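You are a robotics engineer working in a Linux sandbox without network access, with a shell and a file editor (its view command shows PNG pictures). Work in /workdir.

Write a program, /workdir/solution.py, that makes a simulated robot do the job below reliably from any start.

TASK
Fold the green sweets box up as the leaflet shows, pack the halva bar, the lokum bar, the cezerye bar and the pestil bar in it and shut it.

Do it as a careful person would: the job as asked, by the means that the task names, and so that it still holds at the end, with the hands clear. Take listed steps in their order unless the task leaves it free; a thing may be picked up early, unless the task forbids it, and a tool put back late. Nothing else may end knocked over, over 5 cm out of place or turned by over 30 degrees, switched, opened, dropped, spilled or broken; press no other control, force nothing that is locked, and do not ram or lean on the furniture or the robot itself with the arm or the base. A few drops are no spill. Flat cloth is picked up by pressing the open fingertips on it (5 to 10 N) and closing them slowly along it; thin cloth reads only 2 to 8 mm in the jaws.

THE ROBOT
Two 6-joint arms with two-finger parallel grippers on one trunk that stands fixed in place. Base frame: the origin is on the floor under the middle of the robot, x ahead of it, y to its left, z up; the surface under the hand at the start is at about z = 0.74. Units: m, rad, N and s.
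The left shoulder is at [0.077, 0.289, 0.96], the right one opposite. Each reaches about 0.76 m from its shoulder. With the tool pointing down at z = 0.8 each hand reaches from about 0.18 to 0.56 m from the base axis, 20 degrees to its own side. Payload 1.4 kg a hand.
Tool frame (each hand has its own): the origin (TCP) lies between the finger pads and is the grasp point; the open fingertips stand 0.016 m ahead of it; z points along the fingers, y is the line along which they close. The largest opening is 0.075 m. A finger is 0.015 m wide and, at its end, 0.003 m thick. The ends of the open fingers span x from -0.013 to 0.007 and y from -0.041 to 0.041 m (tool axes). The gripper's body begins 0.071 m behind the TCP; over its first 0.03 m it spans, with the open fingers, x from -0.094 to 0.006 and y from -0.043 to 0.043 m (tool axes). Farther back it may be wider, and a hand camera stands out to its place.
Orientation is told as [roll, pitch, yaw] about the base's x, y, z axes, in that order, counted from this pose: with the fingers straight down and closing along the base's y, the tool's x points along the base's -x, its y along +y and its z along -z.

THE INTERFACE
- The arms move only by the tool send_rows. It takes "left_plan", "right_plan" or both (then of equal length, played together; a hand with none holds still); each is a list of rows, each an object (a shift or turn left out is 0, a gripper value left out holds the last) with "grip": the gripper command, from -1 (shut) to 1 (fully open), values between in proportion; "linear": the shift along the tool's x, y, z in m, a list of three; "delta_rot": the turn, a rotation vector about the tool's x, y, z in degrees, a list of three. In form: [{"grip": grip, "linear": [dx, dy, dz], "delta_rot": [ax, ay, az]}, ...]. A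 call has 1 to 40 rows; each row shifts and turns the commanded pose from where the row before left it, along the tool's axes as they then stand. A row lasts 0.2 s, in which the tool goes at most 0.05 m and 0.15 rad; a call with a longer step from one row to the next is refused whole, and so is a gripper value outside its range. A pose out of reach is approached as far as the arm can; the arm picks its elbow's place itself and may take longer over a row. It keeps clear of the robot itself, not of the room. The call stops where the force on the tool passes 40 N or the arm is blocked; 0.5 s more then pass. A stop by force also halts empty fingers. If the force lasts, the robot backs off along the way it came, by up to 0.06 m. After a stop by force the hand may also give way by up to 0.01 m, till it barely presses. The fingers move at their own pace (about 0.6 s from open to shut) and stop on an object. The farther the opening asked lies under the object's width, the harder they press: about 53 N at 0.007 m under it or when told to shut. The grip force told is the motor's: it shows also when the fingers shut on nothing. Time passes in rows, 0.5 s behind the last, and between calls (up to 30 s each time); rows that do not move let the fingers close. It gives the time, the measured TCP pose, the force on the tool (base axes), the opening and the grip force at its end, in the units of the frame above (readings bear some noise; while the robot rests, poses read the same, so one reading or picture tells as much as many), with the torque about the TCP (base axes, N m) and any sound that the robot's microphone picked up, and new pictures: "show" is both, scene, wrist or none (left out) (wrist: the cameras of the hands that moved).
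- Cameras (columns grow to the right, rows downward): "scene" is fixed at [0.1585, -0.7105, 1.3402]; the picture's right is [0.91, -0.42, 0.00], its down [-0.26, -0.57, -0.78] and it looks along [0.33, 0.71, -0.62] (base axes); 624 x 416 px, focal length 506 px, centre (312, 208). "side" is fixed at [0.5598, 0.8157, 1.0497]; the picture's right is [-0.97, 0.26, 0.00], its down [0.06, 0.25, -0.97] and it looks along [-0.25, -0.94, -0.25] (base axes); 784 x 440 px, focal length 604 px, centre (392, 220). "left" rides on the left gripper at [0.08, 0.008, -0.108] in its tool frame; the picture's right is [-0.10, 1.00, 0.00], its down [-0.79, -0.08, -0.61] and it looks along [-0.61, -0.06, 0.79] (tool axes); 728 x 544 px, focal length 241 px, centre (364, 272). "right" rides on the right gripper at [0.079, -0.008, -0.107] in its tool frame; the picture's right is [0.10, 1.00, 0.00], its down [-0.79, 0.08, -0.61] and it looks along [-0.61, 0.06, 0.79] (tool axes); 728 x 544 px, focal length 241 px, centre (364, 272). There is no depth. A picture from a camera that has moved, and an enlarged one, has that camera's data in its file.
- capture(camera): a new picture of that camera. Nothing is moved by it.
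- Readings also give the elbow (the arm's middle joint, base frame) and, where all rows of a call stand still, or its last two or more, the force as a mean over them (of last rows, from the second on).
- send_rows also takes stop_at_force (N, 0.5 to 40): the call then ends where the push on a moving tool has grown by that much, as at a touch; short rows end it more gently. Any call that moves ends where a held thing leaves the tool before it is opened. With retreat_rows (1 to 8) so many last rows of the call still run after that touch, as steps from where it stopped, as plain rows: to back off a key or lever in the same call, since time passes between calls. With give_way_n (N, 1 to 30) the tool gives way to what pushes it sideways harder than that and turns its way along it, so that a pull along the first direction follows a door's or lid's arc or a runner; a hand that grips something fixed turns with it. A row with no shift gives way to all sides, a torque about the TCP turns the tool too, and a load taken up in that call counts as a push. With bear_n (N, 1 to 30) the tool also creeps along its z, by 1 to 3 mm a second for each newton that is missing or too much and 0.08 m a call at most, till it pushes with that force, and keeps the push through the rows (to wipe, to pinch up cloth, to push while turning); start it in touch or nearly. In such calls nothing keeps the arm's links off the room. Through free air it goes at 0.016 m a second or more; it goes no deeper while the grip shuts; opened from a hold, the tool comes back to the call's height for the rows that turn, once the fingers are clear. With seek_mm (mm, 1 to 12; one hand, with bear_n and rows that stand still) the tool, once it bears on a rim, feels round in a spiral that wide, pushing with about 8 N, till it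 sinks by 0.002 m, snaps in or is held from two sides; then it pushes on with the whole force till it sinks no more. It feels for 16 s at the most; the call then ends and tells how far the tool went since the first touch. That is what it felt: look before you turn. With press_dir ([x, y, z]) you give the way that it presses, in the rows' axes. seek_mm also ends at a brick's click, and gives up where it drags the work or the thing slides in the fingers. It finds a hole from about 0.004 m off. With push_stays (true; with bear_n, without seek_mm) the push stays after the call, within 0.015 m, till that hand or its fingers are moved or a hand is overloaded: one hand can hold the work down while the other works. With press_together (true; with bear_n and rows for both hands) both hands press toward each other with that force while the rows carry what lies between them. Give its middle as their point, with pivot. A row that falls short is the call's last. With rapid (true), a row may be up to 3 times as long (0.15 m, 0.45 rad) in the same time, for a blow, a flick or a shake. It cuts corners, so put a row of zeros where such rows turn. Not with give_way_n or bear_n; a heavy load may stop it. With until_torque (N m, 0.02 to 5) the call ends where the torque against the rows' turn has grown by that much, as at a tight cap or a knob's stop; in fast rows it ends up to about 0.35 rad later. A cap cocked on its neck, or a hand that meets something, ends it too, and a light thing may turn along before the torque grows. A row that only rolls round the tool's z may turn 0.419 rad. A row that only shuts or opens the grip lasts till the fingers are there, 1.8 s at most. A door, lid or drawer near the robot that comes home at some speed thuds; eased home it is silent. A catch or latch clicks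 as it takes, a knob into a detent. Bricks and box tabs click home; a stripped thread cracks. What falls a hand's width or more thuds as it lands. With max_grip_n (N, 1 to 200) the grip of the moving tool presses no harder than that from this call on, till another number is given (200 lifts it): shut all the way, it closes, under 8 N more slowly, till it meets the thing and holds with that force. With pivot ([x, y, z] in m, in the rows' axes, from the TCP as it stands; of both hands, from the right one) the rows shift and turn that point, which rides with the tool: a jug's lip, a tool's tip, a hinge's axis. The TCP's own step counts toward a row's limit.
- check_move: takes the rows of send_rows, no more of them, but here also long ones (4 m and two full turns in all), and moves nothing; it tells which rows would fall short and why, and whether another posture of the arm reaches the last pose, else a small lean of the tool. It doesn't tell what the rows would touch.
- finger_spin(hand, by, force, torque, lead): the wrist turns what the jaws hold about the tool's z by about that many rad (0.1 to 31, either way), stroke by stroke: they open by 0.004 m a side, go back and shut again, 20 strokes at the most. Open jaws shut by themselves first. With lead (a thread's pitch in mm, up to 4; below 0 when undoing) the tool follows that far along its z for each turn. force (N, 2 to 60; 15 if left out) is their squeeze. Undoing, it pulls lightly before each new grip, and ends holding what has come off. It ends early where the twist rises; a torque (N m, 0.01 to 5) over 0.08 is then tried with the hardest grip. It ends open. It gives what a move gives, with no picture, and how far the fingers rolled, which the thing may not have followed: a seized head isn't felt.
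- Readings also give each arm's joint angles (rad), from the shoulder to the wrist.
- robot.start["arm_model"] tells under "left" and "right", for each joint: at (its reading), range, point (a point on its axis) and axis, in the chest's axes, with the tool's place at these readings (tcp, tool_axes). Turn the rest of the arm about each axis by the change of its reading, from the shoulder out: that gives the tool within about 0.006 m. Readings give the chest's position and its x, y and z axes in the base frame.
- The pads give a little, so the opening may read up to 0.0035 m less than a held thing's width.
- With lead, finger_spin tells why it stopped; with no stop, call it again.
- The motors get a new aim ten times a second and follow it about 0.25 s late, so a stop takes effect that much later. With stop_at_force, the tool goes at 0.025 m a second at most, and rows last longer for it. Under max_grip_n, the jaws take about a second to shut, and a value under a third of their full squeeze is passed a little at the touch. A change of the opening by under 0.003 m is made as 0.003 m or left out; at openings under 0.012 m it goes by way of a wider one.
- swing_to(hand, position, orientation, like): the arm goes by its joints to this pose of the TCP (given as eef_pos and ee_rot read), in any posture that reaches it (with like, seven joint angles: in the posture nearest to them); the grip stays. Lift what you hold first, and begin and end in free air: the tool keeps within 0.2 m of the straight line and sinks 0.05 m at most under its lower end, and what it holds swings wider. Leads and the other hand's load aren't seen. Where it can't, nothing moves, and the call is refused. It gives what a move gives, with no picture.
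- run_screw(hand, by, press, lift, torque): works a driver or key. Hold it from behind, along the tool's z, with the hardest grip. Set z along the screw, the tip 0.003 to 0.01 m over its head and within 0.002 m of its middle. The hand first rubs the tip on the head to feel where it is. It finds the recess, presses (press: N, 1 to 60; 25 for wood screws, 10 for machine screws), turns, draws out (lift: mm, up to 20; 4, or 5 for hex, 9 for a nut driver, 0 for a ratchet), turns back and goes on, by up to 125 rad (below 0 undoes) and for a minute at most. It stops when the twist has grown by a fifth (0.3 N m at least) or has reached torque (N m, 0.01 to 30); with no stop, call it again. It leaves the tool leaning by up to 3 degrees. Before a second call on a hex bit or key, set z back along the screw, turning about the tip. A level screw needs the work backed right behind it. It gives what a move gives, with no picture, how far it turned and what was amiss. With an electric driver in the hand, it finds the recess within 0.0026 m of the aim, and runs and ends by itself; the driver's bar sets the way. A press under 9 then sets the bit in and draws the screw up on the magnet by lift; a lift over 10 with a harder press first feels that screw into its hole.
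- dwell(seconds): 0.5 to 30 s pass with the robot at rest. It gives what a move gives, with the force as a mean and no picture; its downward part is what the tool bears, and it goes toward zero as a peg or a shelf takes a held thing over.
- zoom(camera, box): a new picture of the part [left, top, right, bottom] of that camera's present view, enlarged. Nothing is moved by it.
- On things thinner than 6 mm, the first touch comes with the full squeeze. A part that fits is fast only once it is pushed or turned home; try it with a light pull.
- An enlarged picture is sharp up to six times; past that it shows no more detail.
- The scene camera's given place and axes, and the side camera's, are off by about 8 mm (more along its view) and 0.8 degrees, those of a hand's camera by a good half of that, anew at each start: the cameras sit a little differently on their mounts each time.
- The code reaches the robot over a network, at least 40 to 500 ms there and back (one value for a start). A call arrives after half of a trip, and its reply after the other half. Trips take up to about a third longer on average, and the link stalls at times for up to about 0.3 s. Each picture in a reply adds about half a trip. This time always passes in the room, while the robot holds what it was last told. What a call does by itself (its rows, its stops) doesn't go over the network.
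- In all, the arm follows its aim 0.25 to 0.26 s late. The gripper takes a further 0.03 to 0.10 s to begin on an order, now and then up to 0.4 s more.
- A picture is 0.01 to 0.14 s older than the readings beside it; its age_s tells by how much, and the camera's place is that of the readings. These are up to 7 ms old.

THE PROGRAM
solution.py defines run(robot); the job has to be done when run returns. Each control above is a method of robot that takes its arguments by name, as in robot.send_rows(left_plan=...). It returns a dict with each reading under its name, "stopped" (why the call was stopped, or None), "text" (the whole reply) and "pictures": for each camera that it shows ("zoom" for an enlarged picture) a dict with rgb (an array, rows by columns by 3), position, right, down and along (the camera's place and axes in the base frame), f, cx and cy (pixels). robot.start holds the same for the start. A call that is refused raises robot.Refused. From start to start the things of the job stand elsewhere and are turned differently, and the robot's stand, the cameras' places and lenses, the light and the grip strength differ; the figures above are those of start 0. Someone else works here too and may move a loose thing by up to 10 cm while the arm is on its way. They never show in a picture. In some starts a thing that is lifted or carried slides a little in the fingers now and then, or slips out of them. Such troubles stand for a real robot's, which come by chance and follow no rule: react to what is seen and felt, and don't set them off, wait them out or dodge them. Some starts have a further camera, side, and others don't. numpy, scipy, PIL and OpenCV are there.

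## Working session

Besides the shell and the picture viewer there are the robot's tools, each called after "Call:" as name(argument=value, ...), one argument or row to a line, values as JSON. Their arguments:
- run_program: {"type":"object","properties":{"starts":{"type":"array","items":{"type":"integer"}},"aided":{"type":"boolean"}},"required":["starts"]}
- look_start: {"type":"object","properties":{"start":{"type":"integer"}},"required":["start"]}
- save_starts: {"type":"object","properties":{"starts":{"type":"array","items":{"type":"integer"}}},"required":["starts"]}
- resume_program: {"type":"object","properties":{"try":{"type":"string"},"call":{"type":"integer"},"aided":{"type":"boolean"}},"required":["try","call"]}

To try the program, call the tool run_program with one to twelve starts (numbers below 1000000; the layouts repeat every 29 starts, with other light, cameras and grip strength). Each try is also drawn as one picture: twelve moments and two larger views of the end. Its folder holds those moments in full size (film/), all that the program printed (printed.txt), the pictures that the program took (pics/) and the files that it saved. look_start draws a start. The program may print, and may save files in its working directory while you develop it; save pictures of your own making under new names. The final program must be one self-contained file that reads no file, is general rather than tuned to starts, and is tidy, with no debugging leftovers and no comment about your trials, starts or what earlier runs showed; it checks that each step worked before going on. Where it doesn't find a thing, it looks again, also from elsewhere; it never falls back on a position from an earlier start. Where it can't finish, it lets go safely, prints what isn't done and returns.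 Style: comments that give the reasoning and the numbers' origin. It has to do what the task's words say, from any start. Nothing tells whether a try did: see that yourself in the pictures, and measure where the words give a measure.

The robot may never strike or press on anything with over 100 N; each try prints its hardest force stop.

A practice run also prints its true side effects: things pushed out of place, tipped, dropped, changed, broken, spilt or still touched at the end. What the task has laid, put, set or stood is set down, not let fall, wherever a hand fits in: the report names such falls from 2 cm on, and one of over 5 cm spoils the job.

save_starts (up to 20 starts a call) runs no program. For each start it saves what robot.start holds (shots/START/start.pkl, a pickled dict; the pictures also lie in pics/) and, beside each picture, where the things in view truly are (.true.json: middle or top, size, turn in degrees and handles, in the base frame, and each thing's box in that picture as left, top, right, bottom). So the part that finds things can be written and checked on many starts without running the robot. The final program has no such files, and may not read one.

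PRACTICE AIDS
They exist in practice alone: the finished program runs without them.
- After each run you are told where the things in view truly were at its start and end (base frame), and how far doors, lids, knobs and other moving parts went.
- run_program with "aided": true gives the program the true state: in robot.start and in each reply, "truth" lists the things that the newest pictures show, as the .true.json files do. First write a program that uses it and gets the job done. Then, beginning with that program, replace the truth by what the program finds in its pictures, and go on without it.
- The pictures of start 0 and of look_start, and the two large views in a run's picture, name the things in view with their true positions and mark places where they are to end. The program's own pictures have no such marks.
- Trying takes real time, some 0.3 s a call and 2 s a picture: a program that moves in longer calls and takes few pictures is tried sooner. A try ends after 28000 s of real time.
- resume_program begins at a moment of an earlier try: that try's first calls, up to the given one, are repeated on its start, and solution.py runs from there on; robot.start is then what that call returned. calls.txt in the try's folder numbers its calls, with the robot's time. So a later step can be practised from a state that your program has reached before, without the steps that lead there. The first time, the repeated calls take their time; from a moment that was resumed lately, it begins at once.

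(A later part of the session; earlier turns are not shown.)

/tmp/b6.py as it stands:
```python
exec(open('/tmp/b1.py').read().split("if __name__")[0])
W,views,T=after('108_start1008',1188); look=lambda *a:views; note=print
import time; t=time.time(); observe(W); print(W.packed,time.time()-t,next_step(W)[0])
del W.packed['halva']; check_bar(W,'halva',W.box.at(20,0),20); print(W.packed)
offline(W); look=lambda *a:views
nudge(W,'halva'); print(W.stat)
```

```bash
cd /workdir && cat dev/core.py; cat dev/off.py; cat /tmp/b1.py
```

```text
# ---------------------------------------------------------------- hands
HANDS = ('left', 'right')
TABLE = 0.74
TIP = np.array([0.0, 0.0, 0.016])         # the fingertips, in tool axes
PEAK = np.array([0.006, 0.0, 0.0155])     # their corner nearest to the hand's camera
OPEN = 0.075

def carried(pose, before, after):
    """Poses that have moved with the box."""
    Q = after.R @ before.R.T
    return after.pos + (pose[0] - before.pos) @ Q.T, Q @ pose[1]

class Key:
    """One step of a hand, for one variant or an array of them: the true pose, the jaws' opening, the state of the
    box then, and the force and torque that the hand exerts. `loads` lists (force, tool point at which it acts)."""
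    def __init__(self, p, R, opening=0.0, box=None, loads=(), ask=None):
        self.p, self.R, self.opening, self.box = p, R, opening, box
        self.ask = opening if ask is None else ask
        self.cost = 0.0
        self.into = None          # the way into a panel that resists with an unknown force
        self.rise = 0.0           # how steeply the finger has to rise with that panel's edge
        self.grip = None          # the force that the jaws are to be limited to from here on
        self.least = 0.0          # the opening under which the jaws have missed what they should hold
        self.push = np.zeros(p.shape[:-1] + (6,))
        for force, point in loads:
            self.push[..., :3] += force
            self.push[..., 3:] += np.cross(apply(R, point), force)
    def one(self):
        key = Key(self.p[0], self.R[0], self.opening, self.box, ask=self.ask)
        key.push, key.into, key.rise, key.least, key.grip = self.push[0], self.into, self.rise, self.least, self.grip
        return key
    def plus(self, force):
        key = Key(self.p, self.R, self.opening, self.box, [(force, TIP)], self.ask)
        key.push += self.push
        return key
    def carried(self, before, after):
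        """The same step when the box is at another place."""
        key = Key(*carried((self.p, self.R), before, after), self.opening, after.with_(self.box.ang), ask=self.ask)
        key.push = (self.push.reshape(-1, 3) @ before.R @ after.R.T).reshape(self.push.shape)
        return key
    def following(self, box):
        """The same step when the box has slid a little."""
        key = copy.copy(self)
        key.p, key.box = self.p + box.pos - self.box.pos, Box(box.pos, self.box.R, self.box.ang)
        return key
    def off(self, shift, opening=None, box=None):
        """The same pose, shifted and without load."""
        return Key(self.p + shift, self.R, self.opening if opening is None else opening, box or self.box)

class Hand:
    """One arm. Its true pose differs from the read one by `err`: six joint offsets, six gear plays, a shift and a turn
    that change with posture, the fingertips' offset and the camera's turn on its mount."""
    load = NO_LOAD                    # balls round what it carries, in tool axes
    adrift = False                    # whether the robot's commanded pose may differ from the one kept here
    def __init__(self, start, name):
        self.name, self.chain = name, Chain(start, name)
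        self.q = self.chain.q0.copy()
        self.slack = np.zeros(6)      # side of the gear play that each joint rests on, -1 to 1
        self.read(start)
        self.cmd = self.q.copy()      # joint angles of the commanded pose
        self.sense = np.zeros(6)      # side of the friction band that the command is on
        # How far each joint's command leads it, going down and going up (rad): friction and sag, refined by `learn`.
        self.band = np.array([[-6, -25, -26, -14, -10, -11], [6, 25, 10, 17, 10, 11]]) / 1000
        self.sound_band = self.band.copy()      # the last such band that was borne out by a long free move
        self.aim = self.q.copy()      # joint angles wanted at the end of the last move
        self.push = np.zeros(6)       # force and torque about the TCP that it is to exert
        self.extra = np.zeros(3)      # the part of that force which makes up for a panel's resistance
        self.opening = OPEN
        self.holds = None             # the panel that it presses on the table
        self.err = np.zeros(24)
    def read(self, r):
        self.stands_at(np.array(r[self.name + '_eef_pos'], float), rot_of(r[self.name + '_ee_rot']), np.array(r[self.name + '_joint angles'], float)[JOINTS])
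        self.force = np.array(r[self.name + '_ft_force'], float)
        self.width = float(r[self.name + '_grip_width'])
    def stands_at(self, p_read, R_read, q):
        """The pose is told more finely than the joint angles, so these are fitted to it."""
        self.p_read, self.R_read = p_read, R_read
        p, R, J = self.chain.jac(q)
        q = q + np.linalg.solve(J.T @ J + 1e-5 * np.eye(6), J.T @ np.r_[p_read - p, lg(R_read @ R.T)])
        self.travel = np.abs(q - self.q)
        self.slack = np.clip(self.slack + (q - self.q) / 0.012, -1, 1)
        self.q = q
    def true(self, q=None, err=None, slack=None):
        """The hand's true pose at these joint readings."""
        q = self.q if q is None else q
        e = self.err if err is None else err
        slack = self.slack if slack is None else slack
        p, R = self.chain.fk(q + e[:6] + e[6:12] * slack)
        return p + e[12:15] + R @ e[18:21], rv(e[15:18]) @ R
    def camera(self, err=None):
        e = self.err if err is None else err
        p, R = self.true(err=e)
        Q = rv(e[21:24])
        return p + R @ (PEAK + Q @ (self.eye[0] - PEAK)), R @ Q @ self.eye[1]
    def key(self, q=None):
        s = Key(*self.true(q), self.width, ask=self.opening)
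        s.push = self.push
        return s
    def tip(self, point=TIP):
        p, R = self.true()
        return p + R @ point
    def solve(self, p, R, slack):
        """Joint readings at which the hand truly has this pose."""
        e = self.err
        shift = e[:6] + e[6:12] * slack
        q, room, _ = self.chain.ik(p - e[12:15] - R @ e[18:21], rv(-e[15:18]) @ R)
        return q - shift, room
    def command(self, q, sense, push):
        lo, hi = self.band
        q = self.chain.loaded(q, push) if np.any(push) else q
        return np.clip(q + (lo + hi) / 2 + sense * (hi - lo) / 2, self.chain.lo + 0.01, self.chain.hi - 0.01)
    def told(self, p, R, push):
        """Roughly the pose that is commanded when the hand truly has this one."""
        return self.chain.fk(self.command(self.solve(p, R, 0)[0], 0, push))
    def learn(self, before):
        """A move against next to no force shows how far each joint trails its command."""
        miss = self.aim - self.q
        for j in np.flatnonzero((np.abs(self.sense) == 1) & (((self.q - before) * self.sense > 0.004) | (miss * self.sense > 0))):
            self.band[int(self.sense[j] > 0), j] += 0.5 * np.clip(miss[j], -0.012, 0.012)
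        middle, half = np.clip(self.band.mean(0), -0.04, 0.04), np.clip((self.band[1] - self.band[0]) / 2, 0.002, 0.05)
        self.band = np.array([middle - half, middle + half])
    def follow(self, poses, pushes):
        """Commands that lead the hand through true poses, each a friction band ahead of the joints."""
        out, slack = [], self.slack.copy()
        if not np.any(self.push):
            self.aim = self.q
        for i, (p, R) in enumerate(poses):
            q, room = self.solve(p, R, slack)
            if room < 0 and room < self.chain.ik(*self.chain.fk(self.aim))[1] - 0.005:
                # The arm would stray far from a pose that is out of reach, so it waits for the next.
                note('out of reach', self.name, np.round(p, 3), round(room, 3))
                q = self.aim
            slack = np.clip(slack + (q - self.aim) / 0.012, -1, 1)
            self.sense = np.clip(self.sense + (q - self.aim) / 0.002, -1, 1)
            self.aim = q
            self.push = np.array(pushes[i], float)
            out.append(self.command(q, self.sense, self.push))
        return out
    def rows(self, commands):
        """Rows for send_rows, each within its limits of 0.05 m and 0.15 rad."""
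        out = []
        for q in commands:
            (p0, Ra), (p1, Rb) = self.chain.fk(self.cmd), self.chain.fk(q)
            w = lg(Ra.T @ Rb)
            n = int(max(np.linalg.norm(p1 - p0) / 0.049, np.linalg.norm(w) / 0.148)) + 1
            for i in range(n):
                out.append({'linear': ((Ra @ rv(w * i / n)).T @ (p1 - p0) / n).tolist(), 'delta_rot': np.degrees(w / n).tolist()})
            self.cmd = q
        return out

def between(a, b, point=TIP, step=0.02, turn=6.0, least=1):
    """Poses from a (left out) to b that move the given tool point along a straight line."""
    (pa, Ra), (pb, Rb) = a, b
    ta, tb, w = pa + Ra @ point, pb + Rb @ point, lg(Rb @ Ra.T)
    n = max(least, int(max(np.linalg.norm(tb - ta) / step, np.degrees(np.linalg.norm(w)) / turn)) + 1)
    out = []
    for u in np.arange(1, n + 1) / n:
        R = rv(u * w) @ Ra
        out.append((ta + u * (tb - ta) - R @ point, R))
    return out

WOOD = np.float32([0.21, 0, -0.36])      # the table's usual red, green and blue over its green, as logarithms
def white_balance(view):
    """Gains for red, green and blue that take out a camera's colour cast. The commonest warm colour on the table is its wood."""
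    uv = view.project(np.transpose(grid(np.arange(0.22, 0.65, 0.005), np.arange(-0.5, 0.5, 0.005), [TABLE])))[0]
    u, v = uv[np.all((uv > 0) & (uv < view.size - 1), 1)].astype(int).T
    hue = np.log(cv2.GaussianBlur(view.rgb.astype(np.float32), (0, 0), 1.5)[v, u] + 6)
    hue -= hue[:, 1:2].copy()
    hue = np.r_[[WOOD], hue[(hue[:, 0] > 0.02) & (hue[:, 0] - hue[:, 2] > 0.2)]]
    alike = max((np.linalg.norm(hue - colour, axis=1) < 0.07 for colour in hue[::20]), key=lambda m: m @ (hue[:, 0] - hue[:, 2] - 0.2))
    return np.exp(WOOD - hue[alike].mean(0))

LOCAL_SD = [0.0015] * 3 + [0.006] * 3            # the part of an arm's error that changes with posture (m, rad)
FINE = (0.012, 0.006, 0.003, 0.002, 0.0015)      # how far from its expected place an edge is sought, round by round
WIDE = (0.03, 0.02) + FINE
class World:
    """The robot and one Kalman filter over the box, both arms' errors and the fixed cameras' errors."""
    NB = 4 + len(HINGES)
    def __init__(self, robot):
        self.robot, self.last = robot, robot.start
        self.hands = {h: Hand(robot.start, h) for h in HANDS}
        self.fixed = {c: View(p) for c, p in robot.start['pictures'].items() if c not in HANDS}
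        self.cam_err = {c: np.zeros(6) for c in self.fixed}
        self.gains = {c: white_balance(View(p)) for c, p in robot.start['pictures'].items()}
        # The errors' spreads (m, rad) are those of the robot's description: some mm, 2 to 6 degrees for the arms, 0.8 for a camera.
        sd = [0.05, 0.05, 0.002, 0.3] + [0.002] * len(HINGES)
        self.slot = {}
        for h, hand in self.hands.items():
            v = View(robot.start['pictures'][h])
            hand.eye = hand.mount = (v.pos - hand.p_read) @ hand.R_read, hand.R_read.T @ v.R
            self.slot[h] = slice(len(sd), len(sd) + 24)
            sd += [0.015, 0.015, 0.02, 0.035, 0.035, 0.035] + [0.004, 0.003, 0.003, 0.008, 0.008, 0.012] + LOCAL_SD + [0.004] * 3 + [0.007] * 3
        for c in self.fixed:
            self.slot[c] = slice(len(sd), len(sd) + 6)
            sd += [0.01] * 3 + [0.012] * 3
        self.P = np.diag(np.square(sd))
        self.cameras = [*HANDS, *self.fixed]
        self.box, self.table = None, None
        self.things = {}              # blocks round the leaflet and the bars that lie outside the box
        self.packed = {}              # the place in the box (mm) of each bar in it
        self.free = set()             # the creases that have been worked and aren't locked, so that they may move
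        self.clicks, self.slipped = 0, False
        self.tries = Counter()        # how often each step has been tried
        self.tried = []               # the hand and its axes in each try so far at the present step
    def took(self, r):
        """Take in a reply's readings. What is known of an arm's local error fades as it moves."""
        self.last = r
        for h, hand in self.hands.items():
            before = hand.tip()
            hand.read(r)
            if hand.holds:
                # The fingertip grips the card better than the table does, so it moves only along with the box.
                self.box = Box(self.box.pos + (hand.tip() - before) * [1, 1, 0], self.box.R, self.box.ang)
            keep = np.exp(-np.linalg.norm(hand.travel) / 0.6)
            k = np.arange(12, 18) + self.slot[h].start
            hand.err[12:18] *= keep
            self.P[k] *= keep
            self.P[:, k] *= keep
            self.P[k, k] += (1 - keep ** 2) * np.square(LOCAL_SD)
        return r
    def play(self, commands, opening=None, rest=2, **options):
        """Send joint commands and jaw openings, 40 rows a call. False if the robot stopped or fell short."""
        plans = {h: self.hands[h].rows(c) for h, c in commands.items()}
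        for h, w in (opening or {}).items():
            w = np.atleast_1d(w)
            self.hands[h].opening = w[-1]
            plans[h] = plans.get(h) or [{} for _ in w]
            for i, width in enumerate(w):
                plans[h][i * len(plans[h]) // len(w)]['grip'] = float(np.clip(2 * width / OPEN - 1, -1, 1))
        n = max(map(len, plans.values())) + rest
        for i in range(0, n, 40):
            part = {h + '_plan': [dict(row) for row in (p + [{'linear': [0, 0, 0]}] * n)[i:min(n, i + 40)]] for h, p in plans.items()}
            r = self.took(self.robot.send_rows(**part, **options))
            if any(w in r['text'] for w in ('click','thud','crack')): note('SOUND',self.robot.n,[l for l in r['text'].split('\n') if any(w in l for w in ('click','thud','crack'))])
            self.clicks += r['text'].count('click')
            self.slipped = 'left the tool' in (r['stopped'] or '')
            # A row that falls short does no harm if the arm catches up by the last one.
            short = ' '.join(re.findall(r'out of reach[^:]*: row ([\d ]+)', r['text'])).split()
            for h in plans:
                self.hands[h].adrift |= bool(short)
            if short: note('SHORT', [l[-120:] for l in r['text'].split('\n') if 'reach' in l])
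            if r['stopped'] or str(min(n - i, 40)) in short:
                note('STOP', r['stopped'] and r['stopped'][:70], [r[h + '_ft_force'] for h in HANDS])
                self.halted(HANDS if r['stopped'] else plans, plans)
                return False
        return True
    def halted(self, hands, moved):
        """A stop makes about the measured poses the commanded ones, so a hand that holds the box down has to press anew."""
        holders = {hand: hand.push for h, hand in self.hands.items() if hand.holds and h not in moved and self.slipped}
        for hand in map(self.hands.get, hands):
            hand.cmd, hand.aim, hand.push, hand.adrift = hand.q.copy(), hand.q.copy(), np.zeros(6), True
        for hand, push in holders.items():
            for _ in range(3):
                if self.play({hand.name: hand.follow([hand.true()] * 2, [push / 2, push])}, rest=0) or not self.slipped:
                    break
            self.slipped = True
    def realign(self, h):
        """Bring a hand in free air to its aim by a swing. That sets the commanded pose outright, while rows only shift it."""
        hand = self.hands[h]
        hand.band = hand.sound_band.copy()
        command, = hand.follow([hand.true(hand.aim)], np.zeros((1, 6)))
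        p, R = hand.chain.fk(command)
        try:
            r = self.took(self.robot.swing_to(hand=h, position=p.tolist(), orientation=rpy_of(R).tolist(), like=np.insert(command, 2, 0).tolist()))
        except self.robot.Refused as why:
            note('REFUSED', why)
            return
        hand.cmd, hand.adrift, self.slipped = command, False, 'left the tool' in (r['stopped'] or '')
        if r['stopped']:
            note('STOP swing', r['stopped'])
            self.halted(HANDS, [h])
        self.play({h: []})
    def shift_state(self, dx):
        b = self.box
        self.box = Box(b.pos + dx[:3], axis_turn((0, 0, 1), dx[3]) @ b.R, {n: b.ang[n] + np.degrees(d) for n, d in zip(HINGES, dx[4:])})
        for h, hand in self.hands.items():
            hand.err += dx[self.slot[h]]
        for c in self.fixed:
            self.cam_err[c] += dx[self.slot[c]]
    def loosen(self, shift, turn, creases=0.0):
        """The box may have shifted (m) and turned, and its free creases may have moved (degrees), by about this much."""
        creases = np.radians(creases) * np.array([n in self.free for n in HINGES])
        self.P[:self.NB, :self.NB] += np.diag(np.square(np.r_[shift, shift, 0, np.radians(turn), creases]))
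    def pin(self, angles):
        """Creases that are locked at known angles."""
        k = [4 + HINGES.index(n) for n in angles]
        self.box, self.free = self.box.with_(angles), self.free - set(angles)
        self.P[k], self.P[:, k], self.P[k, k] = 0, 0, 0.01 ** 2
    def place_view(self, camera, pic):
        """The view at its corrected place, and how that place depends on the filter's state."""
        v = View({**pic, 'rgb': pic['rgb'] * self.gains[camera]})
        H = np.zeros((6, len(self.P)))
        if camera in self.hands:
            hand = self.hands[camera]
            R = v.R @ hand.mount[1].T
            hand.stands_at(v.pos - R @ hand.mount[0], R, hand.q)
            v.pos, v.R = hand.camera()
            for j in range(24):
                p, R = hand.camera(hand.err + 1e-5 * np.eye(24)[j])
                H[:, self.slot[camera].start + j] = np.r_[p - v.pos, lg(R @ v.R.T)] / 1e-5
            v.noise = [0.0003] * 3 + [0.002] * 3
        else:
            e = self.cam_err[camera]
            v.pos, v.R = self.fixed[camera].pos + e[:3], rv(e[3:]) @ self.fixed[camera].R
            H[:, self.slot[camera]] = np.eye(6)
            v.noise = [0.0003] * 3 + [0.0002] * 3
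        v.H, v.camera = H, camera
        balls = [shape_of(self, h) for h in HANDS]
        v.balls = np.concatenate([b[0][0] for b in balls]), np.concatenate([b[2] for b in balls])
        v.range, v.green = np.linalg.norm(v.pos - self.box.pos), np.clip(v.feat[..., 0] / 0.1, -1, 1) * unhidden(v)
        return v
    def trial(self, views, guesses, reaches=FINE, moved=0.0):
        """The state fitted to pictures from the best of some guesses at the box, which may have `moved` that far unseen."""
        P = self.P + np.diag(np.square(np.r_[moved, moved, 0, 5 * moved, np.zeros(len(self.P) - 4)]))
        H = np.vstack([np.eye(self.NB, len(P))] + [v.H for v in views])
        S = H @ P @ H.T + np.diag(np.square([1e-5] * self.NB + sum((v.noise for v in views), [])))
        K, trials = P @ H.T @ np.linalg.inv(S), []
        for box in guesses:
            placed_views = [copy.copy(v) for v in views]
            z, S_after, good, seen, fitted = fit(box, placed_views, S, reaches)
            trials.append(SimpleNamespace(box=box, z=z, step=K @ z, P=P - K @ (S - S_after) @ K.T, good=good, seen=seen, fitted=fitted, views=placed_views, moved=moved,
                                          score=good.sum() - 0.3 * seen.sum() + 0.15 * green_covered(fitted, placed_views), share=good.sum() / max(seen.sum(), 60)))
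        return max(trials, key=lambda t: t.score + 4 * (t is trials[0]))
    def accept(self, trial, views):
        self.box, self.P = trial.box, (trial.P + trial.P.T) / 2
        self.shift_state(trial.step)
        for v, d in zip(views, trial.z[self.NB:].reshape(-1, 6)):
            v.pos, v.R = v.pos + d[:3], rv(d[3:]) @ v.R

def fit(box, views, prior, reaches):
    """The step of the box's pose, its creases and each camera's pose that makes the outlines match."""
    nb = World.NB
    x = np.zeros(len(prior))
    stiffness = np.linalg.inv(prior)
    first = [(v.pos.copy(), v.R.copy()) for v in views]
    def place(x):
        for i, (v, (p, R)) in enumerate(zip(views, first)):
            d = x[nb + 6 * i:nb + 6 * i + 6]
            v.pos, v.R = p + d[:3], rv(d[3:]) @ R
        return Box(box.pos + x[:3], axis_turn((0, 0, 1), x[3]) @ box.R, {n: box.ang[n] + np.degrees(d) for n, d in zip(HINGES, x[4:])})
    for reach in reaches:
        b = place(x)
        Rs, ts = b.frames()
        rs, Js, ws, noises, panels, seen = [], [], [], [], [], []
        for i, v in enumerate(views):
            e = visible_edges(v, (Rs, ts))
            off, w = find_edges(v, e, reach)
            m = w > 0
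            k, scale = E_PANEL[e['k'][m]], e['scale'][m]
            P = ts[k] + np.einsum('nij,nj->ni', Rs[k], e['flat'][m])
            q, n = (P - v.pos) @ v.R, e['normal'][m]
            g = np.c_[n, -np.sum(n * q[:, :2], 1) / q[:, 2]] @ v.R.T    # metres across the edge per metre of the point
            J = np.zeros((len(P), len(x)))
            J[:, :3], J[:, 3] = g, np.cross(P - b.pos, g)[:, 2]
            for j, name in enumerate(HINGES):
                R, t = Rs[j + 1], ts[j + 1]
                J[:, 4 + j] = RIDES[j + 1, k] * (np.cross(P - t - R @ PANELS[name]['pivot'], g) @ (R @ PANELS[name]['axis']))
            J[:, nb + 6 * i:nb + 6 * i + 6] = -np.c_[g, np.cross(P - v.pos, g)]
            rs.append(-off[m] / scale), Js.append(J), ws.append(w[m]), noises.append(np.hypot(0.0005, 0.7 / scale))
            panels.append(k), seen.append(E_PANEL[e['k']])
        r, J, weight, noise, panel, seen = map(np.concatenate, (rs, Js, ws, noises, panels, seen))
        dx = np.zeros(len(x))
        for width in (reach, reach / 2, reach / 4, reach / 4):
            c = np.maximum(width, noise)
            w = 0.5 * weight / (1 + ((r + J @ dx) / c) ** 2) ** 2 / c ** 2
            A = J.T @ (J * w[:, None]) + stiffness
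            dx = -np.linalg.solve(A, J.T @ (w * r) + stiffness @ x)
        x += dx
    good = np.abs(r + J @ dx) < 1.5 * noise
    return x, np.linalg.inv(A), np.bincount(panel[good], minlength=len(NAMES)), np.bincount(seen, minlength=len(NAMES)), place(x)

def green_covered(box, views):
    """The area of green that the box covers in the pictures, less that of other colours, in squares of 4 mm."""
    total = 0
    for v in views:
        step = max(0.004 * v.f / v.range, 3)
        uv = np.stack(np.meshgrid(*[np.arange(0, n, step) for n in v.size]), -1).reshape(-1, 2).astype(int)
        uv = uv[first_hit(box.frames(), v.pos, v.rays(uv))[1] >= 0]
        total += v.green[uv[:, 1], uv[:, 0]].sum() * (step * v.range / v.f / 0.004) ** 2
    return total

def _rides():
    M = np.eye(len(NAMES))
    for i, n in enumerate(NAMES[1:], 1):
        M[:, i] += M[:, NAMES.index(PANELS[n]['parent'])]
    return M
RIDES = _rides()   # RIDES[a, b] is 1 where panel b moves with crease a
import os,sys,pickle
os.makedirs('/tmp/off',exist_ok=True); _cwd=os.getcwd(); os.chdir('/tmp/off')
exec(''.join(open('/workdir/dev/'+f).read() for f in('base.py','model.py','kin.py','core.py','plan.py','eye.py','see.py','fold.py','job.py','dbg.py','x.py')))
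os.chdir(_cwd)
class Fake:
    def __init__(s,n): s.start=pickle.load(open(f'/workdir/shots/{n}/start.pkl','rb'))
def why(W,h,s,touching=(),mate=None):
    """binding constraints for one key"""
    hand=W.hands[h]; out={}
    depth=np.r_[TIP[2]-hand_balls(s.opening)[:,2],[1]*(3+ARM_BALLS)]; margin=np.clip(0.003+0.1*depth,0,0.012)
    for told in (0,1):
        p,R=hand.told(s.p[None],s.R[None],s.push[None]) if told else (s.p[None],s.R[None])
        q,room,j=hand.chain.ik(p,R); out['room%d'%told]=float(((room+0.02)/0.05 if told else (room-0.03)/0.2)[0]),int(np.argmin(np.minimum(q-hand.chain.lo,hand.chain.hi-q)))
        c,r=arm_balls(p,R,j,s.opening)
        g=np.where(depth>0.02+told,c[...,2]-r-TABLE-CARD,1)[0]/margin; out['table%d'%told]=g.min(),g.argmin()
        for name,b in (TRUNK if told else {**TRUNK,**W.things,**panel_blocks(s.box or W.box)}).items():
            counts=depth>0.045 if name in touching else depth<1 if name==h else True
            g=np.where(counts,block_gap(c,r,b)-(0.003 if told else -0.004*(name in TRUNK)),1)[0]/margin; out[name+str(told)]=g.min(),g.argmin()
    return ' '.join(f'{k}:{v[0]:.2f}#{v[1]}' for k,v in sorted(out.items(),key=lambda kv:kv[1][0])[:2])
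def diag(W,st,n=3):
    keys=st.keys(W.box,np.arange(len(st.cost)))
    for h in HANDS:
        sc=np.array([ease(W,h,s.p,s.R,s.opening,s.box,NOBODY,st.touching,-9,s.push) for s in keys[::2]+keys[-1:]])
        for i in np.argsort(st.cost-sc.min(0))[:n]:
            j=sc[:,i].argmin(); s=(st.steps(W.box,i)[::2]+st.steps(W.box,i)[-1:])[j]
            print(h,i,round(sc[j,i],2),'cost',round(st.cost[i],2),'key',2*j,'z',s.R[:,2].round(2),'x',s.R[:,0].round(2),why(W,h,s,st.touching))

import json,glob
def shot_truth(n): return sum([json.load(open(f))['things'] for f in glob.glob(f'/workdir/shots/{n}/pics/000_*.true.json')],[])

def offline(W,verbose=True):
    """perfect tracking, no pictures; reports how near the commanded poses come"""
    g=globals(); W.stat=dict(calls=0,rows=0,looks=0,arm=9,trunk=9)
    def play(commands,opening=None,rest=2,**options):
        n=0
        for h,w in (opening or {}).items(): W.hands[h].opening=W.hands[h].width=np.atleast_1d(w)[-1]
        for h in opening or {}:
            if options.get('max_grip_n')==16 and W.hands[h].width==0: W.hands[h].width=0.06
        for h,c in commands.items():
            H=W.hands[h]; n=max(n,len(H.rows(c))); H.q=H.aim.copy()
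            P,Q=H.chain.fk(np.array(c)); a,r=arm_balls(P,Q,H.chain.ik(P,Q)[2],H.opening); m=shape_of(W,other(h))
            gap=ball_gap(a,r,m[1],m[2]); tr=min(block_gap(a,r,b).min() for k,b in TRUNK.items() if k!=h)
            if hasattr(W,'out') and (gap.min()<0.002 or tr<0.0): W.out.append(f'NEAR({h[0]},{mm(gap.min(),0)},{mm(tr,0)})')
            if verbose and (gap.min()<0.006 or tr<0.002): print('   NEAR',h,'row',gap.argmin(),'of',len(gap),mm(gap.min()),'trunk',mm(tr))
            W.stat['arm']=min(W.stat['arm'],gap.min()); W.stat['trunk']=min(W.stat['trunk'],tr)
        W.stat['calls']+=1; W.stat['rows']+=n+rest
        W.last={h+'_grip_force':0 for h in HANDS}; W.last['t']=0
        return True
    W.play=play; W.true=None
    def look(W,cams,*a,**k): W.stat['looks']+=len(cams)
    g['look']=look; g['truth_now']=g['save']=lambda *a,**k:None; g['note']=print if verbose else lambda *a:None
    Hand.learn=lambda s,b:None
    return W
exec(open('/workdir/dev/lk.py').read())
def after(d,n):
    """state after the look n, and views placed as then"""
    W,views,tries,T=case(d,n)
    g=globals(); g['snap']=lambda W,c:views; g['looked']=lambda *a:None; g['note']=lambda *a:None
    _look(W,W.cameras,tries)
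    return W,views,T
if __name__=='__main__':
    W,views,T=after('108_start1014',1208)
    crops(W.box,views,'/tmp/v1.png',marks=False)
    for name,x in (('halva',-20),('lokum',20)):
        for vs in [views]+[[v] for v in views]:
            b,m=find_bar(name,vs,W.box.at(x,0)[:2],(0.03,0.03)); print(name,[v.camera for v in vs],np.round(W.box.local(b[0])),round(float(m),2))
```

```bash
cd /workdir && cat dev/plan.py | sed -n 1,260p; grep -n "def choose" -A32 dev/fold.py; grep -n "def pair" -A25 dev/fold.py; ls runs/112_start1044/state_* | tr '\n' ' '; grep -n "def thaw" -A16 dev/*.py | head -40; grep -n "==\|PACK" runs/112_start1044/printed.txt | head -60
```

```text
# ---------------------------------------------------------------- choosing poses and ways
class Trouble(Exception):
    """A step that can't be done as planned."""

def other(h):
    return HANDS[h == 'left']

def panel_blocks(box):
    """A thin block for each panel that stands off the table."""
    out = {}
    for name, R, t in zip(NAMES, *box.frames()):
        ring = PANELS[name]['outline']
        lo, hi = ring.min(0), ring.max(0)
        if (ring @ R[2, :2] + t[2]).max() > box.pos[2] + 0.003:
            out[name] = t + R[:, :2] @ (lo + hi) / 2, R, np.r_[(hi - lo) / 2, CARD / 2]
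    return out

def shape_of(W, h, keys=None):
    """The balls of an arm at these keys, or as it stands: true centres, commanded centres and radii."""
    hand, true, told = W.hands[h], [], []
    for s in keys or [hand.key()]:
        p, R = map(np.array, zip((s.p, s.R), hand.told(s.p, s.R, s.push) if keys else hand.chain.fk(hand.cmd)))
        c, r = arm_balls(p, R, hand.chain.ik(p, R)[2], s.opening, hand.load)
        true.append(c[0]), told.append(c[1])
    return np.array(true), np.array(told), r
NOBODY = [], [], None

def eased(x):
    return np.minimum(x, 1 + 0.1 * (np.minimum(x, 4) - 1))

DEPTH = np.r_[TIP[2] - hand_balls(0)[:, 2], [1] * (len(NO_LOAD) + ARM_BALLS)]     # of each ball behind the fingertips
MARGIN = np.clip(0.003 + 0.1 * DEPTH, 0, 0.012)                  # grows from the tips, whose place is known best
SOME = (DEPTH > 0.06) | (np.arange(len(DEPTH)) % 3 == 0)

def clearance(c, r, blocks, touching=(), table=True):
    """For each pose, the least gap of its balls from the table and the blocks, in margins."""
    depth = DEPTH[:len(r)]
    gap = np.where((depth > 0.02) & table, c[..., 2] - r - TABLE - CARD, 1)
    low, high = c.min((0, 1)) - 0.09, c.max((0, 1)) + 0.09
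    for name, b in blocks.items():
        size = np.abs(b[1]) @ b[2]
        if np.all(b[0] + size > low) and np.all(b[0] - size < high):
            gap = np.minimum(gap, np.where(depth > 0.045 if name in touching else True, block_gap(c, r, b), 1))
    return eased((gap / MARGIN[:len(r)]).min(1))

def ease(W, h, p, R, opening, box=None, mate=None, touching=(), floor=-1.0, push=0.0):
    """How well each pose suits: 1 and more is roomy, under 0 it is out of reach or meets something.
    The fingers may meet the panels and things named in `touching`; poses under `floor` aren't worked out further."""
    hand = W.hands[h]
    mate = shape_of(W, other(h)) if mate is None else mate
    trunk = {name: b for name, b in TRUNK.items() if name != h}
    score = np.full(len(p), 2.0)
    # The true pose must clear the room; the commanded one, which the robot checks itself, must clear the robot.
    for told in (0, 1):
        k = np.flatnonzero(score > floor)
        pk, Rk = hand.told(p[k], R[k], np.broadcast_to(push, (len(p), 6))[k]) if told else (p[k], R[k])
        _, room, joints = hand.chain.ik(pk, Rk)
        score[k] = np.minimum(score[k], eased((room + 0.02) / 0.05 if told else (room - 0.03) / 0.2))
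        m = score[k] > floor
        if not m.any():
            break
        k, (c, r) = k[m], arm_balls(pk[m], Rk[m], joints[m], opening, hand.load)
        if told:
            score[k] = np.minimum(score[k], clearance(c, r + 0.004, trunk, table=False))
        else:
            score[k] = np.minimum(score[k], clearance(c, r, {**trunk, **W.things, **panel_blocks(box or W.box)}, touching))
        for one in mate[told]:
            m = score[k] > floor
            if m.any():
                gap = ball_gap(c[m][:, SOME], r[SOME], one[None, SOME], mate[2][SOME])
                score[k[m]] = np.minimum(score[k[m]], eased((gap - 0.005 * told) / 0.012))
    return score

JOINT_REACH = np.array([1, 1, 1, 0.7, 0.6, 0.35])   # how far a joint's turn moves the hand, roughly
def dense(qs, step=0.025):
    out = [qs[0][None]]
    for a, b in zip(qs, qs[1:]):
        n = int(np.max(np.abs(b - a) * JOINT_REACH) / step) + 1
        out.append(a + (b - a) * np.arange(1, n + 1)[:, None] / n)
    return np.concatenate(out)

def find_way(W, h, goal, opening, slope=6):
    """Joint waypoints from where the hand is to a pose, or None: the shortest clear way over a lazily checked roadmap."""
    hand = W.hands[h]
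    chain, start = hand.chain, hand.true(hand.aim)
    ends = np.array([chain.ik(*start)[0], chain.ik(*goal)[0]])
    def worth(qs):
        return ease(W, h, *chain.fk(qs), opening)
    at_ends = worth(ends)
    def clear(qs):
        # Near its two ends the way need not be better than they are; it has to gain by `slope` for each radian.
        away = np.abs((qs[:, None] - ends) * JOINT_REACH).max(2)
        return worth(qs) >= np.minimum(0.9, (at_ends - 0.25 + slope * away).min(1))
    if at_ends[1] < -0.5:
        return None
    if clear(dense(ends)).all():
        return ends
    nodes = [ends]
    for p, R in (start, goal):
        back = RNG.uniform(0.01, 0.14, (50, 1)) * (RNG.uniform(0, 1, (50, 1)) * (UP + R[:, 2]) - R[:, 2] + RNG.normal(0, 0.25, (50, 3)))
        nodes.append(chain.ik(p + back, np.tile(R, (50, 1, 1)))[0])
    u = RNG.uniform(0, 1, (200, 1))
    nodes.append(u * ends[0] + (1 - u) * ends[1] + RNG.normal(0, 1, (200, 6)) * [0.35, 0.3, 0.3, 0.25, 0.25, 0.4] + [-0.15, -0.2, 0, 0, 0, 0])
    nodes = np.concatenate(nodes)
    nodes = np.r_[ends, nodes[2:][clear(nodes[2:]) & np.all((nodes[2:] > chain.lo) & (nodes[2:] < chain.hi), 1)]]
    # Long hops are dear, as they are less likely to be clear.
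    length = np.linalg.norm((nodes[:, None] - nodes) * JOINT_REACH, axis=2) ** 1.3 + 0.05
    checked = set()
    for _ in range(150):
        dist, before = dijkstra(length, indices=0, return_predecessors=True)
        if np.isinf(dist[1]):
            break
        way = [1]
        while way[-1]:
            way.append(before[way[-1]])
        for a, b in zip(way, way[1:]):
            if (a, b) not in checked:
                if not clear(dense(nodes[[a, b]])).all():
                    length[a, b] = length[b, a] = 0
                    break
                checked.add((a, b))
        else:
            return nodes[way[::-1]]
    return None

def follow_way(W, h, way, opening):
    hand = W.hands[h]
    qs = dense(way, 0.08)[1:]
    before = hand.q.copy()
    if abs(opening - hand.opening) > 0.002 and hand.load is NO_LOAD:
        W.play({}, {h: opening})
    if not W.play({h: hand.follow(list(zip(*hand.chain.fk(qs))), np.zeros((len(qs), 6)))}, rest=3):
        raise Trouble('the way was blocked')
    # In free air a hand comes within about 5 mm and 1 degree of its aim, if the command kept here is the robot's.
    (p, R), (p_aim, R_aim) = hand.true(), hand.true(hand.aim)
    astray = np.linalg.norm(p - p_aim) > 0.012 or np.linalg.norm(lg(R @ R_aim.T)) > np.radians(3)
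    if astray or hand.adrift and ease(W, h, p_aim[None], R_aim[None], opening)[0] > 0.5:
        note('RESYNC', h, hand.adrift, mm(p - p_aim, 0), round(np.degrees(np.linalg.norm(lg(R @ R_aim.T))), 1))
        W.realign(h)
        note('  after', mm(hand.true()[0] - p_aim, 0), round(np.degrees(np.linalg.norm(lg(hand.true()[1] @ R_aim.T))), 1))
    else:
        hand.learn(before)
        if not hand.adrift:
            hand.sound_band = hand.band.copy()

def travel(W, h, goal, opening):
    """Go to a pose through free air; the other hand makes room if it must."""
    let_go(W, h)
    way = find_way(W, h, goal, opening)
    if way is None:
        park(W, other(h), shape_of(W, h, [Key(*goal, opening)]))
        way = find_way(W, h, goal, opening)
    if way is None:
        raise Trouble('no clear way')
    follow_way(W, h, way, opening)

def move(W, h, keys, step=0.008, chunk=3, **options):
    """Straight lines through the keys. Where the hand has no load it goes a few rows at a time, making up for its lag."""
    hand = W.hands[h]
    a, rows = hand.key(hand.aim), []
    for b in keys:
        if b.box and W.hands[other(h)].holds:
            b = b.following(W.box)
        part = between((a.p, a.R), (b.p, b.R), step=step, least=int(abs(b.ask - a.ask) / 0.02) + 1)
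        for j, pose in enumerate(part):
            u = (j + 1) / len(part)
            rows.append((pose, a.push + u * (b.push - a.push), a.ask + u * (b.ask - a.ask) if b.ask and a.ask else b.ask, b.grip))
        a = b
    while rows:
        free, grip = not np.any(rows[0][1]), rows[0][3]
        n = next((i for i, row in enumerate(rows) if np.any(row[1]) == free or row[3] != grip or free and i == chunk), len(rows))
        (poses, pushes, widths, _), rows, before = zip(*rows[:n]), rows[n:], hand.q
        learns = free and not np.any(hand.push)
        if grip:
            options['max_grip_n'] = grip
        if not W.play({h: hand.follow(poses, pushes)}, {h: widths}, rest=1, **options):
            return False
        if learns:
            hand.learn(before)
    return True

def drive(W, h, keys, most=9.0, keep=False, snaps=False, **options):
    """Go through keys that push a panel, adding as much force as it takes to keep up with them. A finger that runs
    ahead has slipped off, unless the panel `snaps`: then it goes on from where it has got to."""
    hand, behind = W.hands[h], 0.0
    extra = hand.extra * keep
    def lag(key):
        return (key.following(W.box) if W.hands[other(h)].holds else key).p + key.R @ TIP - hand.tip()
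    for key in keys:
        if behind < -0.008 and lag(key) @ key.into < 0 and key is not keys[-1]:
            continue
        for _ in range(5):
            # A panel's edge is as much lower as the finger lags, and the tip must stay under it.
            step = key.plus(extra + 0.01 * UP)
            step.p = key.p - UP * np.clip(behind, 0, 0.008) * key.rise
            hand.aim = hand.q
            if not move(W, h, [step], **options) and not W.slipped:
                return False
            behind = lag(step) @ key.into
            if behind < -0.016 and not snaps:
                return False
            # The force that would make up most of the lag if the panel gave way; more would set the hand swinging.
            J = hand.chain.jac(hand.q)[2][:3]
            extra = (extra + np.linalg.solve(J / STIFF @ J.T + np.eye(3) / 350, lag(step))) * (behind > -0.008)
            extra -= min(extra @ key.into, 0) * key.into
            hardest = np.linalg.norm(extra) > most
            extra = hand.extra = extra * most / max(most, np.linalg.norm(extra))
            if behind < 0.0035 or hardest:
                break
    return True

def settle(W, h, key, within=0.0015):
    """Repeat a key until the fingertips are there."""
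    for _ in range(3):
        if np.linalg.norm(W.hands[h].tip() - key.p - key.R @ TIP) < within:
            break
        move(W, h, [key])

def let_go(W, h):
    """Take a pressing hand off the card: straight up, or it drags the box along."""
    hand = W.hands[h]
    if hand.holds:
        p, R = hand.true(hand.aim)
        hand.holds = None
        move(W, h, [Key(p + d, R, hand.opening) for d in (0.002 * UP, 0.008 * UP, 0.012 * UP - 0.015 * R[:, 2])])
        W.loosen(0.002, 1)

def leaning(lean, toward, spin):
    """Tool axes with the hand leaning by `lean` toward the bearing `toward`, camera first at bearing `spin` (degrees)."""
    lean, toward, spin = np.broadcast_arrays(*map(np.radians, (lean, toward, spin)))
    axis = np.stack([-np.sin(toward), np.cos(toward), 0 * toward], -1)
    return rv(axis * lean[..., None]) @ rv((spin - np.pi)[..., None] * UP) @ R0

def grid(*ranges):
    return [g.ravel() for g in np.meshgrid(*ranges, indexing='ij')]

def lowest_corner(R, opening=0.0):
    """The point of the fingertips that meets a level surface first."""
    down = -R[..., 2, :]
    return np.stack([0.0005 + 0.0055 * np.clip(down[..., 0] * 10, -1, 1), (opening / 2 + 0.0023) * np.clip(down[..., 1] * 10, -1, 1), 0 * down[..., 0] + TIP[2]], -1)

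def park(W, h, mate=NOBODY, slope=6):
    """Take a hand out of the way, on its own side and clear of where the other will be (`mate`)."""
    let_go(W, h)
    s, opening = 1 if h == 'left' else -1, W.hands[h].opening
    for x, y, z in ((0.30, 0.30, 0.93), (0.30, 0.40, 0.95), (0.26, 0.48, 0.97), (0.32, 0.24, 1.0)):
        p, R = np.array([x, s * y, z]), leaning(15, 180 + s * (y - 0.36) * 300, 180 + s * (y - 0.36) * 300)
        way = find_way(W, h, (p, R), opening, slope) if ease(W, h, p[None], R[None], opening, mate=mate)[0] > 1 else None
        if way is not None:
            return follow_way(W, h, way, opening)
    raise Trouble('no way back')
285:def choose(W, stroke, spots=(), may_slide=True):
286-    """As `pair`, after sliding the box to a better place if that pays."""
287-    worth, h, i, poses = pair(W, stroke, W.box, spots)
288-    for _ in range(3):
289-        d = better_place(W, stroke, spots, worth) if may_slide and worth < 0.55 else None
290-        if d is None:
291-            break
292-        note('SLIDE', round(worth, 2), np.round(d, 3))
293-        slide(W, d)
294-        worth, h, i, poses = pair(W, stroke, W.box, spots)
295-        if worth > 0.4:
296-            break
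297-    note('READY', str(h), i, round(worth, 2))
298-    return worth, h, i, poses
299-
300-def get_ready(W, stroke, spots=(), may_slide=True):
301-    """Bring one hand to the stroke's start and set the other on the floor at one of the spots. Gives hand and variant."""
302-    stroke.failed = W.tried[:] if may_slide else []
303-    _, h, i, poses = choose(W, stroke, spots, may_slide)
304-    if h is None:
305-        raise Trouble('out of reach')
306-    if may_slide:
307-        W.tried.append((h, stroke.axes(W.box)[i]))
308-    g, steps = other(h), stroke.steps(W.box, i)[:stroke.held]
309-    holder, mate = W.hands[g], sweep(W, h, steps)
310-    p, R = holder.true()
311-    stays = min(ease(W, g, p[None] + 0.004 * UP, R[None], holder.width, s.box, mate, ROLL * int(p[2] > TABLE + 0.04), push=holder.push)[0] for s in steps[::4])
312-    if spots and holder.holds and stays > 0.7 and min(np.linalg.norm(W.box.at(*s) - holder.tip()) for s in spots) < 0.025:
313-        way = find_way(W, h, (steps[0].p, steps[0].R), steps[0].opening)
314-        if way is not None:
315-            follow_way(W, h, way, steps[0].opening)
316-            return h, i
317-    let_go(W, g)
169:def pair(W, stroke, box, spots):
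170-    """The best hand and variant for a stroke with the box at this place, and poses for the other hand on the spots."""
171-    options = sorted(sum((stroke.rate(W, h, box) for h in HANDS), []), reverse=True)
172-    best = -9, None, None, None
173-    for worth, h, i in options[:1] + options[2:40:7]:
174-        if worth < best[0] + 0.15:
175-            break
176-        if not spots:
177-            return worth, h, i, None
178-        steps = stroke.steps(box, i)
179-        if stroke.helper:
180-            worth = min(worth, max(stroke.helper.rate(W, other(h), box, mate=sweep(W, h, steps[stroke.held - 2:-5])), default=(-9,))[0])
181-        steps = steps[:stroke.held]
182-        states = [steps[j].box for j in np.linspace(0, len(steps) - 4, 6).astype(int)]
183-        poses = press_poses(W, other(h), [box.at(*s) for s in spots], states, sweep(W, h, steps), hold_force(W))
184-        if poses and min(worth, poses[0][0]) > best[0]:
185-            best = min(worth, poses[0][0]), h, i, poses
186-    return best
187-
188-# ---------------------------------------------------------------- sliding the box to where a stroke is easy
189-def shifted(box, d):
190-    """The box moved by x, y (m) and turned (degrees)."""
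191-    return Box(box.pos + [d[0], d[1], 0], Rz(d[2]) @ box.R, box.ang)
192-
193-def tall(bar):
194-    """A bar's block drawn out upward and downward, so that a gap to it is the one seen from above."""
runs/112_start1044/state_0013.pkl runs/112_start1044/state_0029.pkl runs/112_start1044/state_0080.pkl runs/112_start1044/state_0117.pkl runs/112_start1044/state_0186.pkl runs/112_start1044/state_0214.pkl runs/112_start1044/state_0288.pkl runs/112_start1044/state_0337.pkl runs/112_start1044/state_0386.pkl runs/112_start1044/state_0460.pkl runs/112_start1044/state_0479.pkl runs/112_start1044/state_0517.pkl runs/112_start1044/state_0533.pkl runs/112_start1044/state_0579.pkl runs/112_start1044/state_0640.pkl runs/112_start1044/state_0659.pkl runs/112_start1044/state_0705.pkl runs/112_start1044/state_0722.pkl runs/112_start1044/state_0769.pkl runs/112_start1044/state_0809.pkl runs/112_start1044/state_0858.pkl runs/112_start1044/state_0887.pkl runs/112_start1044/state_0924.pkl runs/112_start1044/state_0962.pkl runs/112_start1044/state_0995.pkl runs/112_start1044/state_1029.pkl runs/112_start1044/state_1063.pkl runs/112_start1044/state_1126.pkl runs/112_start1044/state_1168.pkl runs/112_start1044/state_1275.pkl runs/112_start1044/state_1298.pkl dev/x.py:16:def thaw(d,robot=None):
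dev/x.py-17-    d=copy.deepcopy(d)
dev/x.py-18-    def mk(cls,dd):
dev/x.py-19-        o=cls.__new__(cls); o.__dict__.update(dd); return o
dev/x.py-20-    W=mk(World,d); W.robot=robot; W.last=getattr(robot,'start',None); W.box=Box(*d['box'])
dev/x.py-21-    W.fixed={c:mk(View,dict(pos=v[0],R=v[1],f=v[2],c=v[3],size=v[4],_feat=None)) for c,v in d['fixed'].items()}
dev/x.py-22-    W.hands={h:mk(Hand,{'extra':np.zeros(3),'sound_band':H['band'].copy(),**H,'chain':mk(Chain,H['chain'])}) for h,H in d['hands'].items()}
dev/x.py-23-    W.cameras=[*HANDS,*W.fixed]; W.__dict__.update({**dict(gains=dict.fromkeys(('left','right','scene','side'),np.float32(1)),free=set(),clicks=0,packed={},tries=Counter(),tried=[],slipped=False),**W.__dict__})
dev/x.py-24-    return W
dev/x.py-25-def save(W,tag):
dev/x.py-26-    pickle.dump((freeze(W),W.robot.n),open(f'state_{W.robot.n:04d}.pkl','wb')); note('STEP',tag,'call',W.robot.n,'t',round(W.last['t']),'real',round(time.time()-T0),'cpu',round(time.process_time()))
dev/x.py-27-T0=time.time()
dev/x.py-28-def begun(W,name):
dev/x.py-29-    if W.robot: save(W,f'{name} #{W.tries[name]}')
dev/x.py-30-    if W.robot and time.time()-T0>LIMIT[0]: raise Trouble('real time')
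dev/x.py-31-LIMIT=[4500]
dev/x.py-32-def peek(W):
```

```bash
cd /workdir && time timeout 60 python3 /tmp/b6.py 2>&1 | tail -12
```

```text
  now [424.0, 124.0] 176 front 89 top 91 inner 89 back 46 lid 20 flap 71 side+ 89 fear+ 90 bear+ 89 wing+ 89 side- 90 fear- 90 bear- 90 wing- 95 h-18 l-14 c-4 p-18
{'halva': array([ 18.7479459, -18.       ]), 'lokum': array([-56.40972146, -14.        ]), 'cezerye': array([-26.14048685,  -4.        ]), 'pestil': array([ 59.63790624, -18.        ])} 0.37961864471435547 halva back
  now [424.0, 124.0] 176 front 89 top 90 inner 89 back 46 lid 20 flap 71 side+ 90 fear+ 90 bear+ 89 wing+ 89 side- 90 fear- 90 bear- 90 wing- 95 l-14 c-4 p-18
{'lokum': array([-56.40972146, -14.        ]), 'cezerye': array([-26.14048685,  -4.        ]), 'pestil': array([ 59.63790624, -18.        ]), 'halva': array([ 20, -18])}
READY left 179 1.19
  now [424.0, 124.0] 176 front 89 top 90 inner 89 back 46 lid 20 flap 71 side+ 90 fear+ 90 bear+ 89 wing+ 89 side- 90 fear- 90 bear- 90 wing- 95 l-14 c-4 p-18 h-18
{'calls': 10, 'rows': 56, 'looks': 0, 'arm': np.float64(0.13168546689437904), 'trunk': np.float64(0.10030718211613708)}
real	0m6.338s
user	0m10.357s
sys	0m0.232s
```

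Call:
resume_program(
  try="109_start1033",
  call=12,
)

```text
start 1033: the program ran to its end; ended at 17 s after 0 calls; force stops 0; side effects: none; picture: runs/114_start1033/film.png
truly, at the start (base frame, m): green sweets box middle [0.477, 0.039, 0.741], turned 6.0 degrees; halva bar middle [0.52, 0.463, 0.749], turned 97.0 degrees; green sweets box inside top [0.477, 0.04, 0.743], turned 6.0 degrees; lokum bar middle [0.456, 0.358, 0.749], turned -45.0 degrees; cezerye bar middle [0.442, -0.283, 0.749], turned -79.0 degrees; pestil bar middle [0.658, -0.283, 0.749], turned 36.0 degrees; green sweets box left lid wing middle [0.351, 0.203, 0.741], turned to 0.0 degrees (shut 90.0, open 0.0); green sweets box left back ear middle [0.349, 0.115, 0.741], turned to 0.0 degrees (shut 90.0, open 0.0); green sweets box lid middle [0.459, 0.211, 0.741], turned to -0.0 degrees (shut 90.0, open 0.0); green sweets box back wall middle [0.468, 0.127, 0.741], turned to -0.0 degrees (shut 90.0, open 0.0); green sweets box lid flap middle [0.451, 0.29, 0.741], turned to 0.0 degrees (shut 90.0, open 0.0); green sweets box left front ear middle [0.368, -0.065, 0.741], turned to -0.0 degrees (shut 90.0, open 0.0); green sweets box left side middle [0.358, 0.027, 0.741], turned to 0.0 degrees (shut 90.0, open 0.0); green sweets box right lid wing middle [0.567, 0.225, 0.741], turned to 0.0 degrees (shut 90.0, open 0.0); green sweets box inner wall middle [0.491, -0.101, 0.741], turned to 0.0 degrees (shut 90.0, open 0.0); green sweets box wall top middle [0.488, -0.076, 0.741], turned to -0.0 degrees (shut 90.0, open 0.0)
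truly, at the end (base frame, m): green sweets box middle [0.477, 0.039, 0.741], turned 6.0 degrees; halva bar middle [0.52, 0.463, 0.749], turned 97.0 degrees; green sweets box inside top [0.477, 0.04, 0.743], turned 6.0 degrees; lokum bar middle [0.456, 0.358, 0.749], turned -45.0 degrees; cezerye bar middle [0.442, -0.283, 0.749], turned -79.0 degrees; pestil bar middle [0.658, -0.283, 0.749], turned 36.0 degrees; green sweets box left lid wing middle [0.351, 0.203, 0.741], turned to 0.0 degrees (shut 90.0, open 0.0); green sweets box lid flap middle [0.451, 0.29, 0.741], turned to 0.0 degrees (shut 90.0, open 0.0); green sweets box lid middle [0.459, 0.211, 0.741], turned to -0.0 degrees (shut 90.0, open 0.0); green sweets box left back ear middle [0.349, 0.115, 0.741], turned to 0.0 degrees (shut 90.0, open 0.0); green sweets box back wall middle [0.468, 0.127, 0.741], turned to -0.0 degrees (shut 90.0, open 0.0); green sweets box right lid wing middle [0.567, 0.225, 0.741], turned to 0.0 degrees (shut 90.0, open 0.0); green sweets box left front ear middle [0.368, -0.065, 0.741], turned to -0.0 degrees (shut 90.0, open 0.0); green sweets box inner wall middle [0.491, -0.101, 0.741], turned to 0.0 degrees (shut 90.0, open 0.0); green sweets box wall top middle [0.488, -0.076, 0.741], turned to -0.0 degrees (shut 90.0, open 0.0); green sweets box left side middle [0.358, 0.027, 0.741], turned to 0.0 degrees (shut 90.0, open 0.0)
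truly, parts that move: green sweets box left lid wing turns from 90 (shut) to 0 (open) degrees: 0 at the start, 0 to 0 on the way, 0 at the end; green sweets box left back ear turns from 90 (shut) to 0 (open) degrees: 0 at the start, 0 to 0 on the way, 0 at the end; green sweets box lid turns from 90 (shut) to 0 (open) degrees: -0 at the start, -0 to -0 on the way, -0 at the end; green sweets box back wall turns from 90 (shut) to 0 (open) degrees: -0 at the start, -0 to -0 on the way, -0 at the end; green sweets box lid flap turns from 90 (shut) to 0 (open) degrees: 0 at the start, 0 to 0 on the way, 0 at the end; green sweets box left front ear turns from 90 (shut) to 0 (open) degrees: -0 at the start, -0 to -0 on the way, -0 at the end; green sweets box left side turns from 90 (shut) to 0 (open) degrees: 0 at the start, 0 to 0 on the way, 0 at the end; green sweets box right lid wing turns from 90 (shut) to 0 (open) degrees: 0 at the start, 0 to 0 on the way, 0 at the end
```

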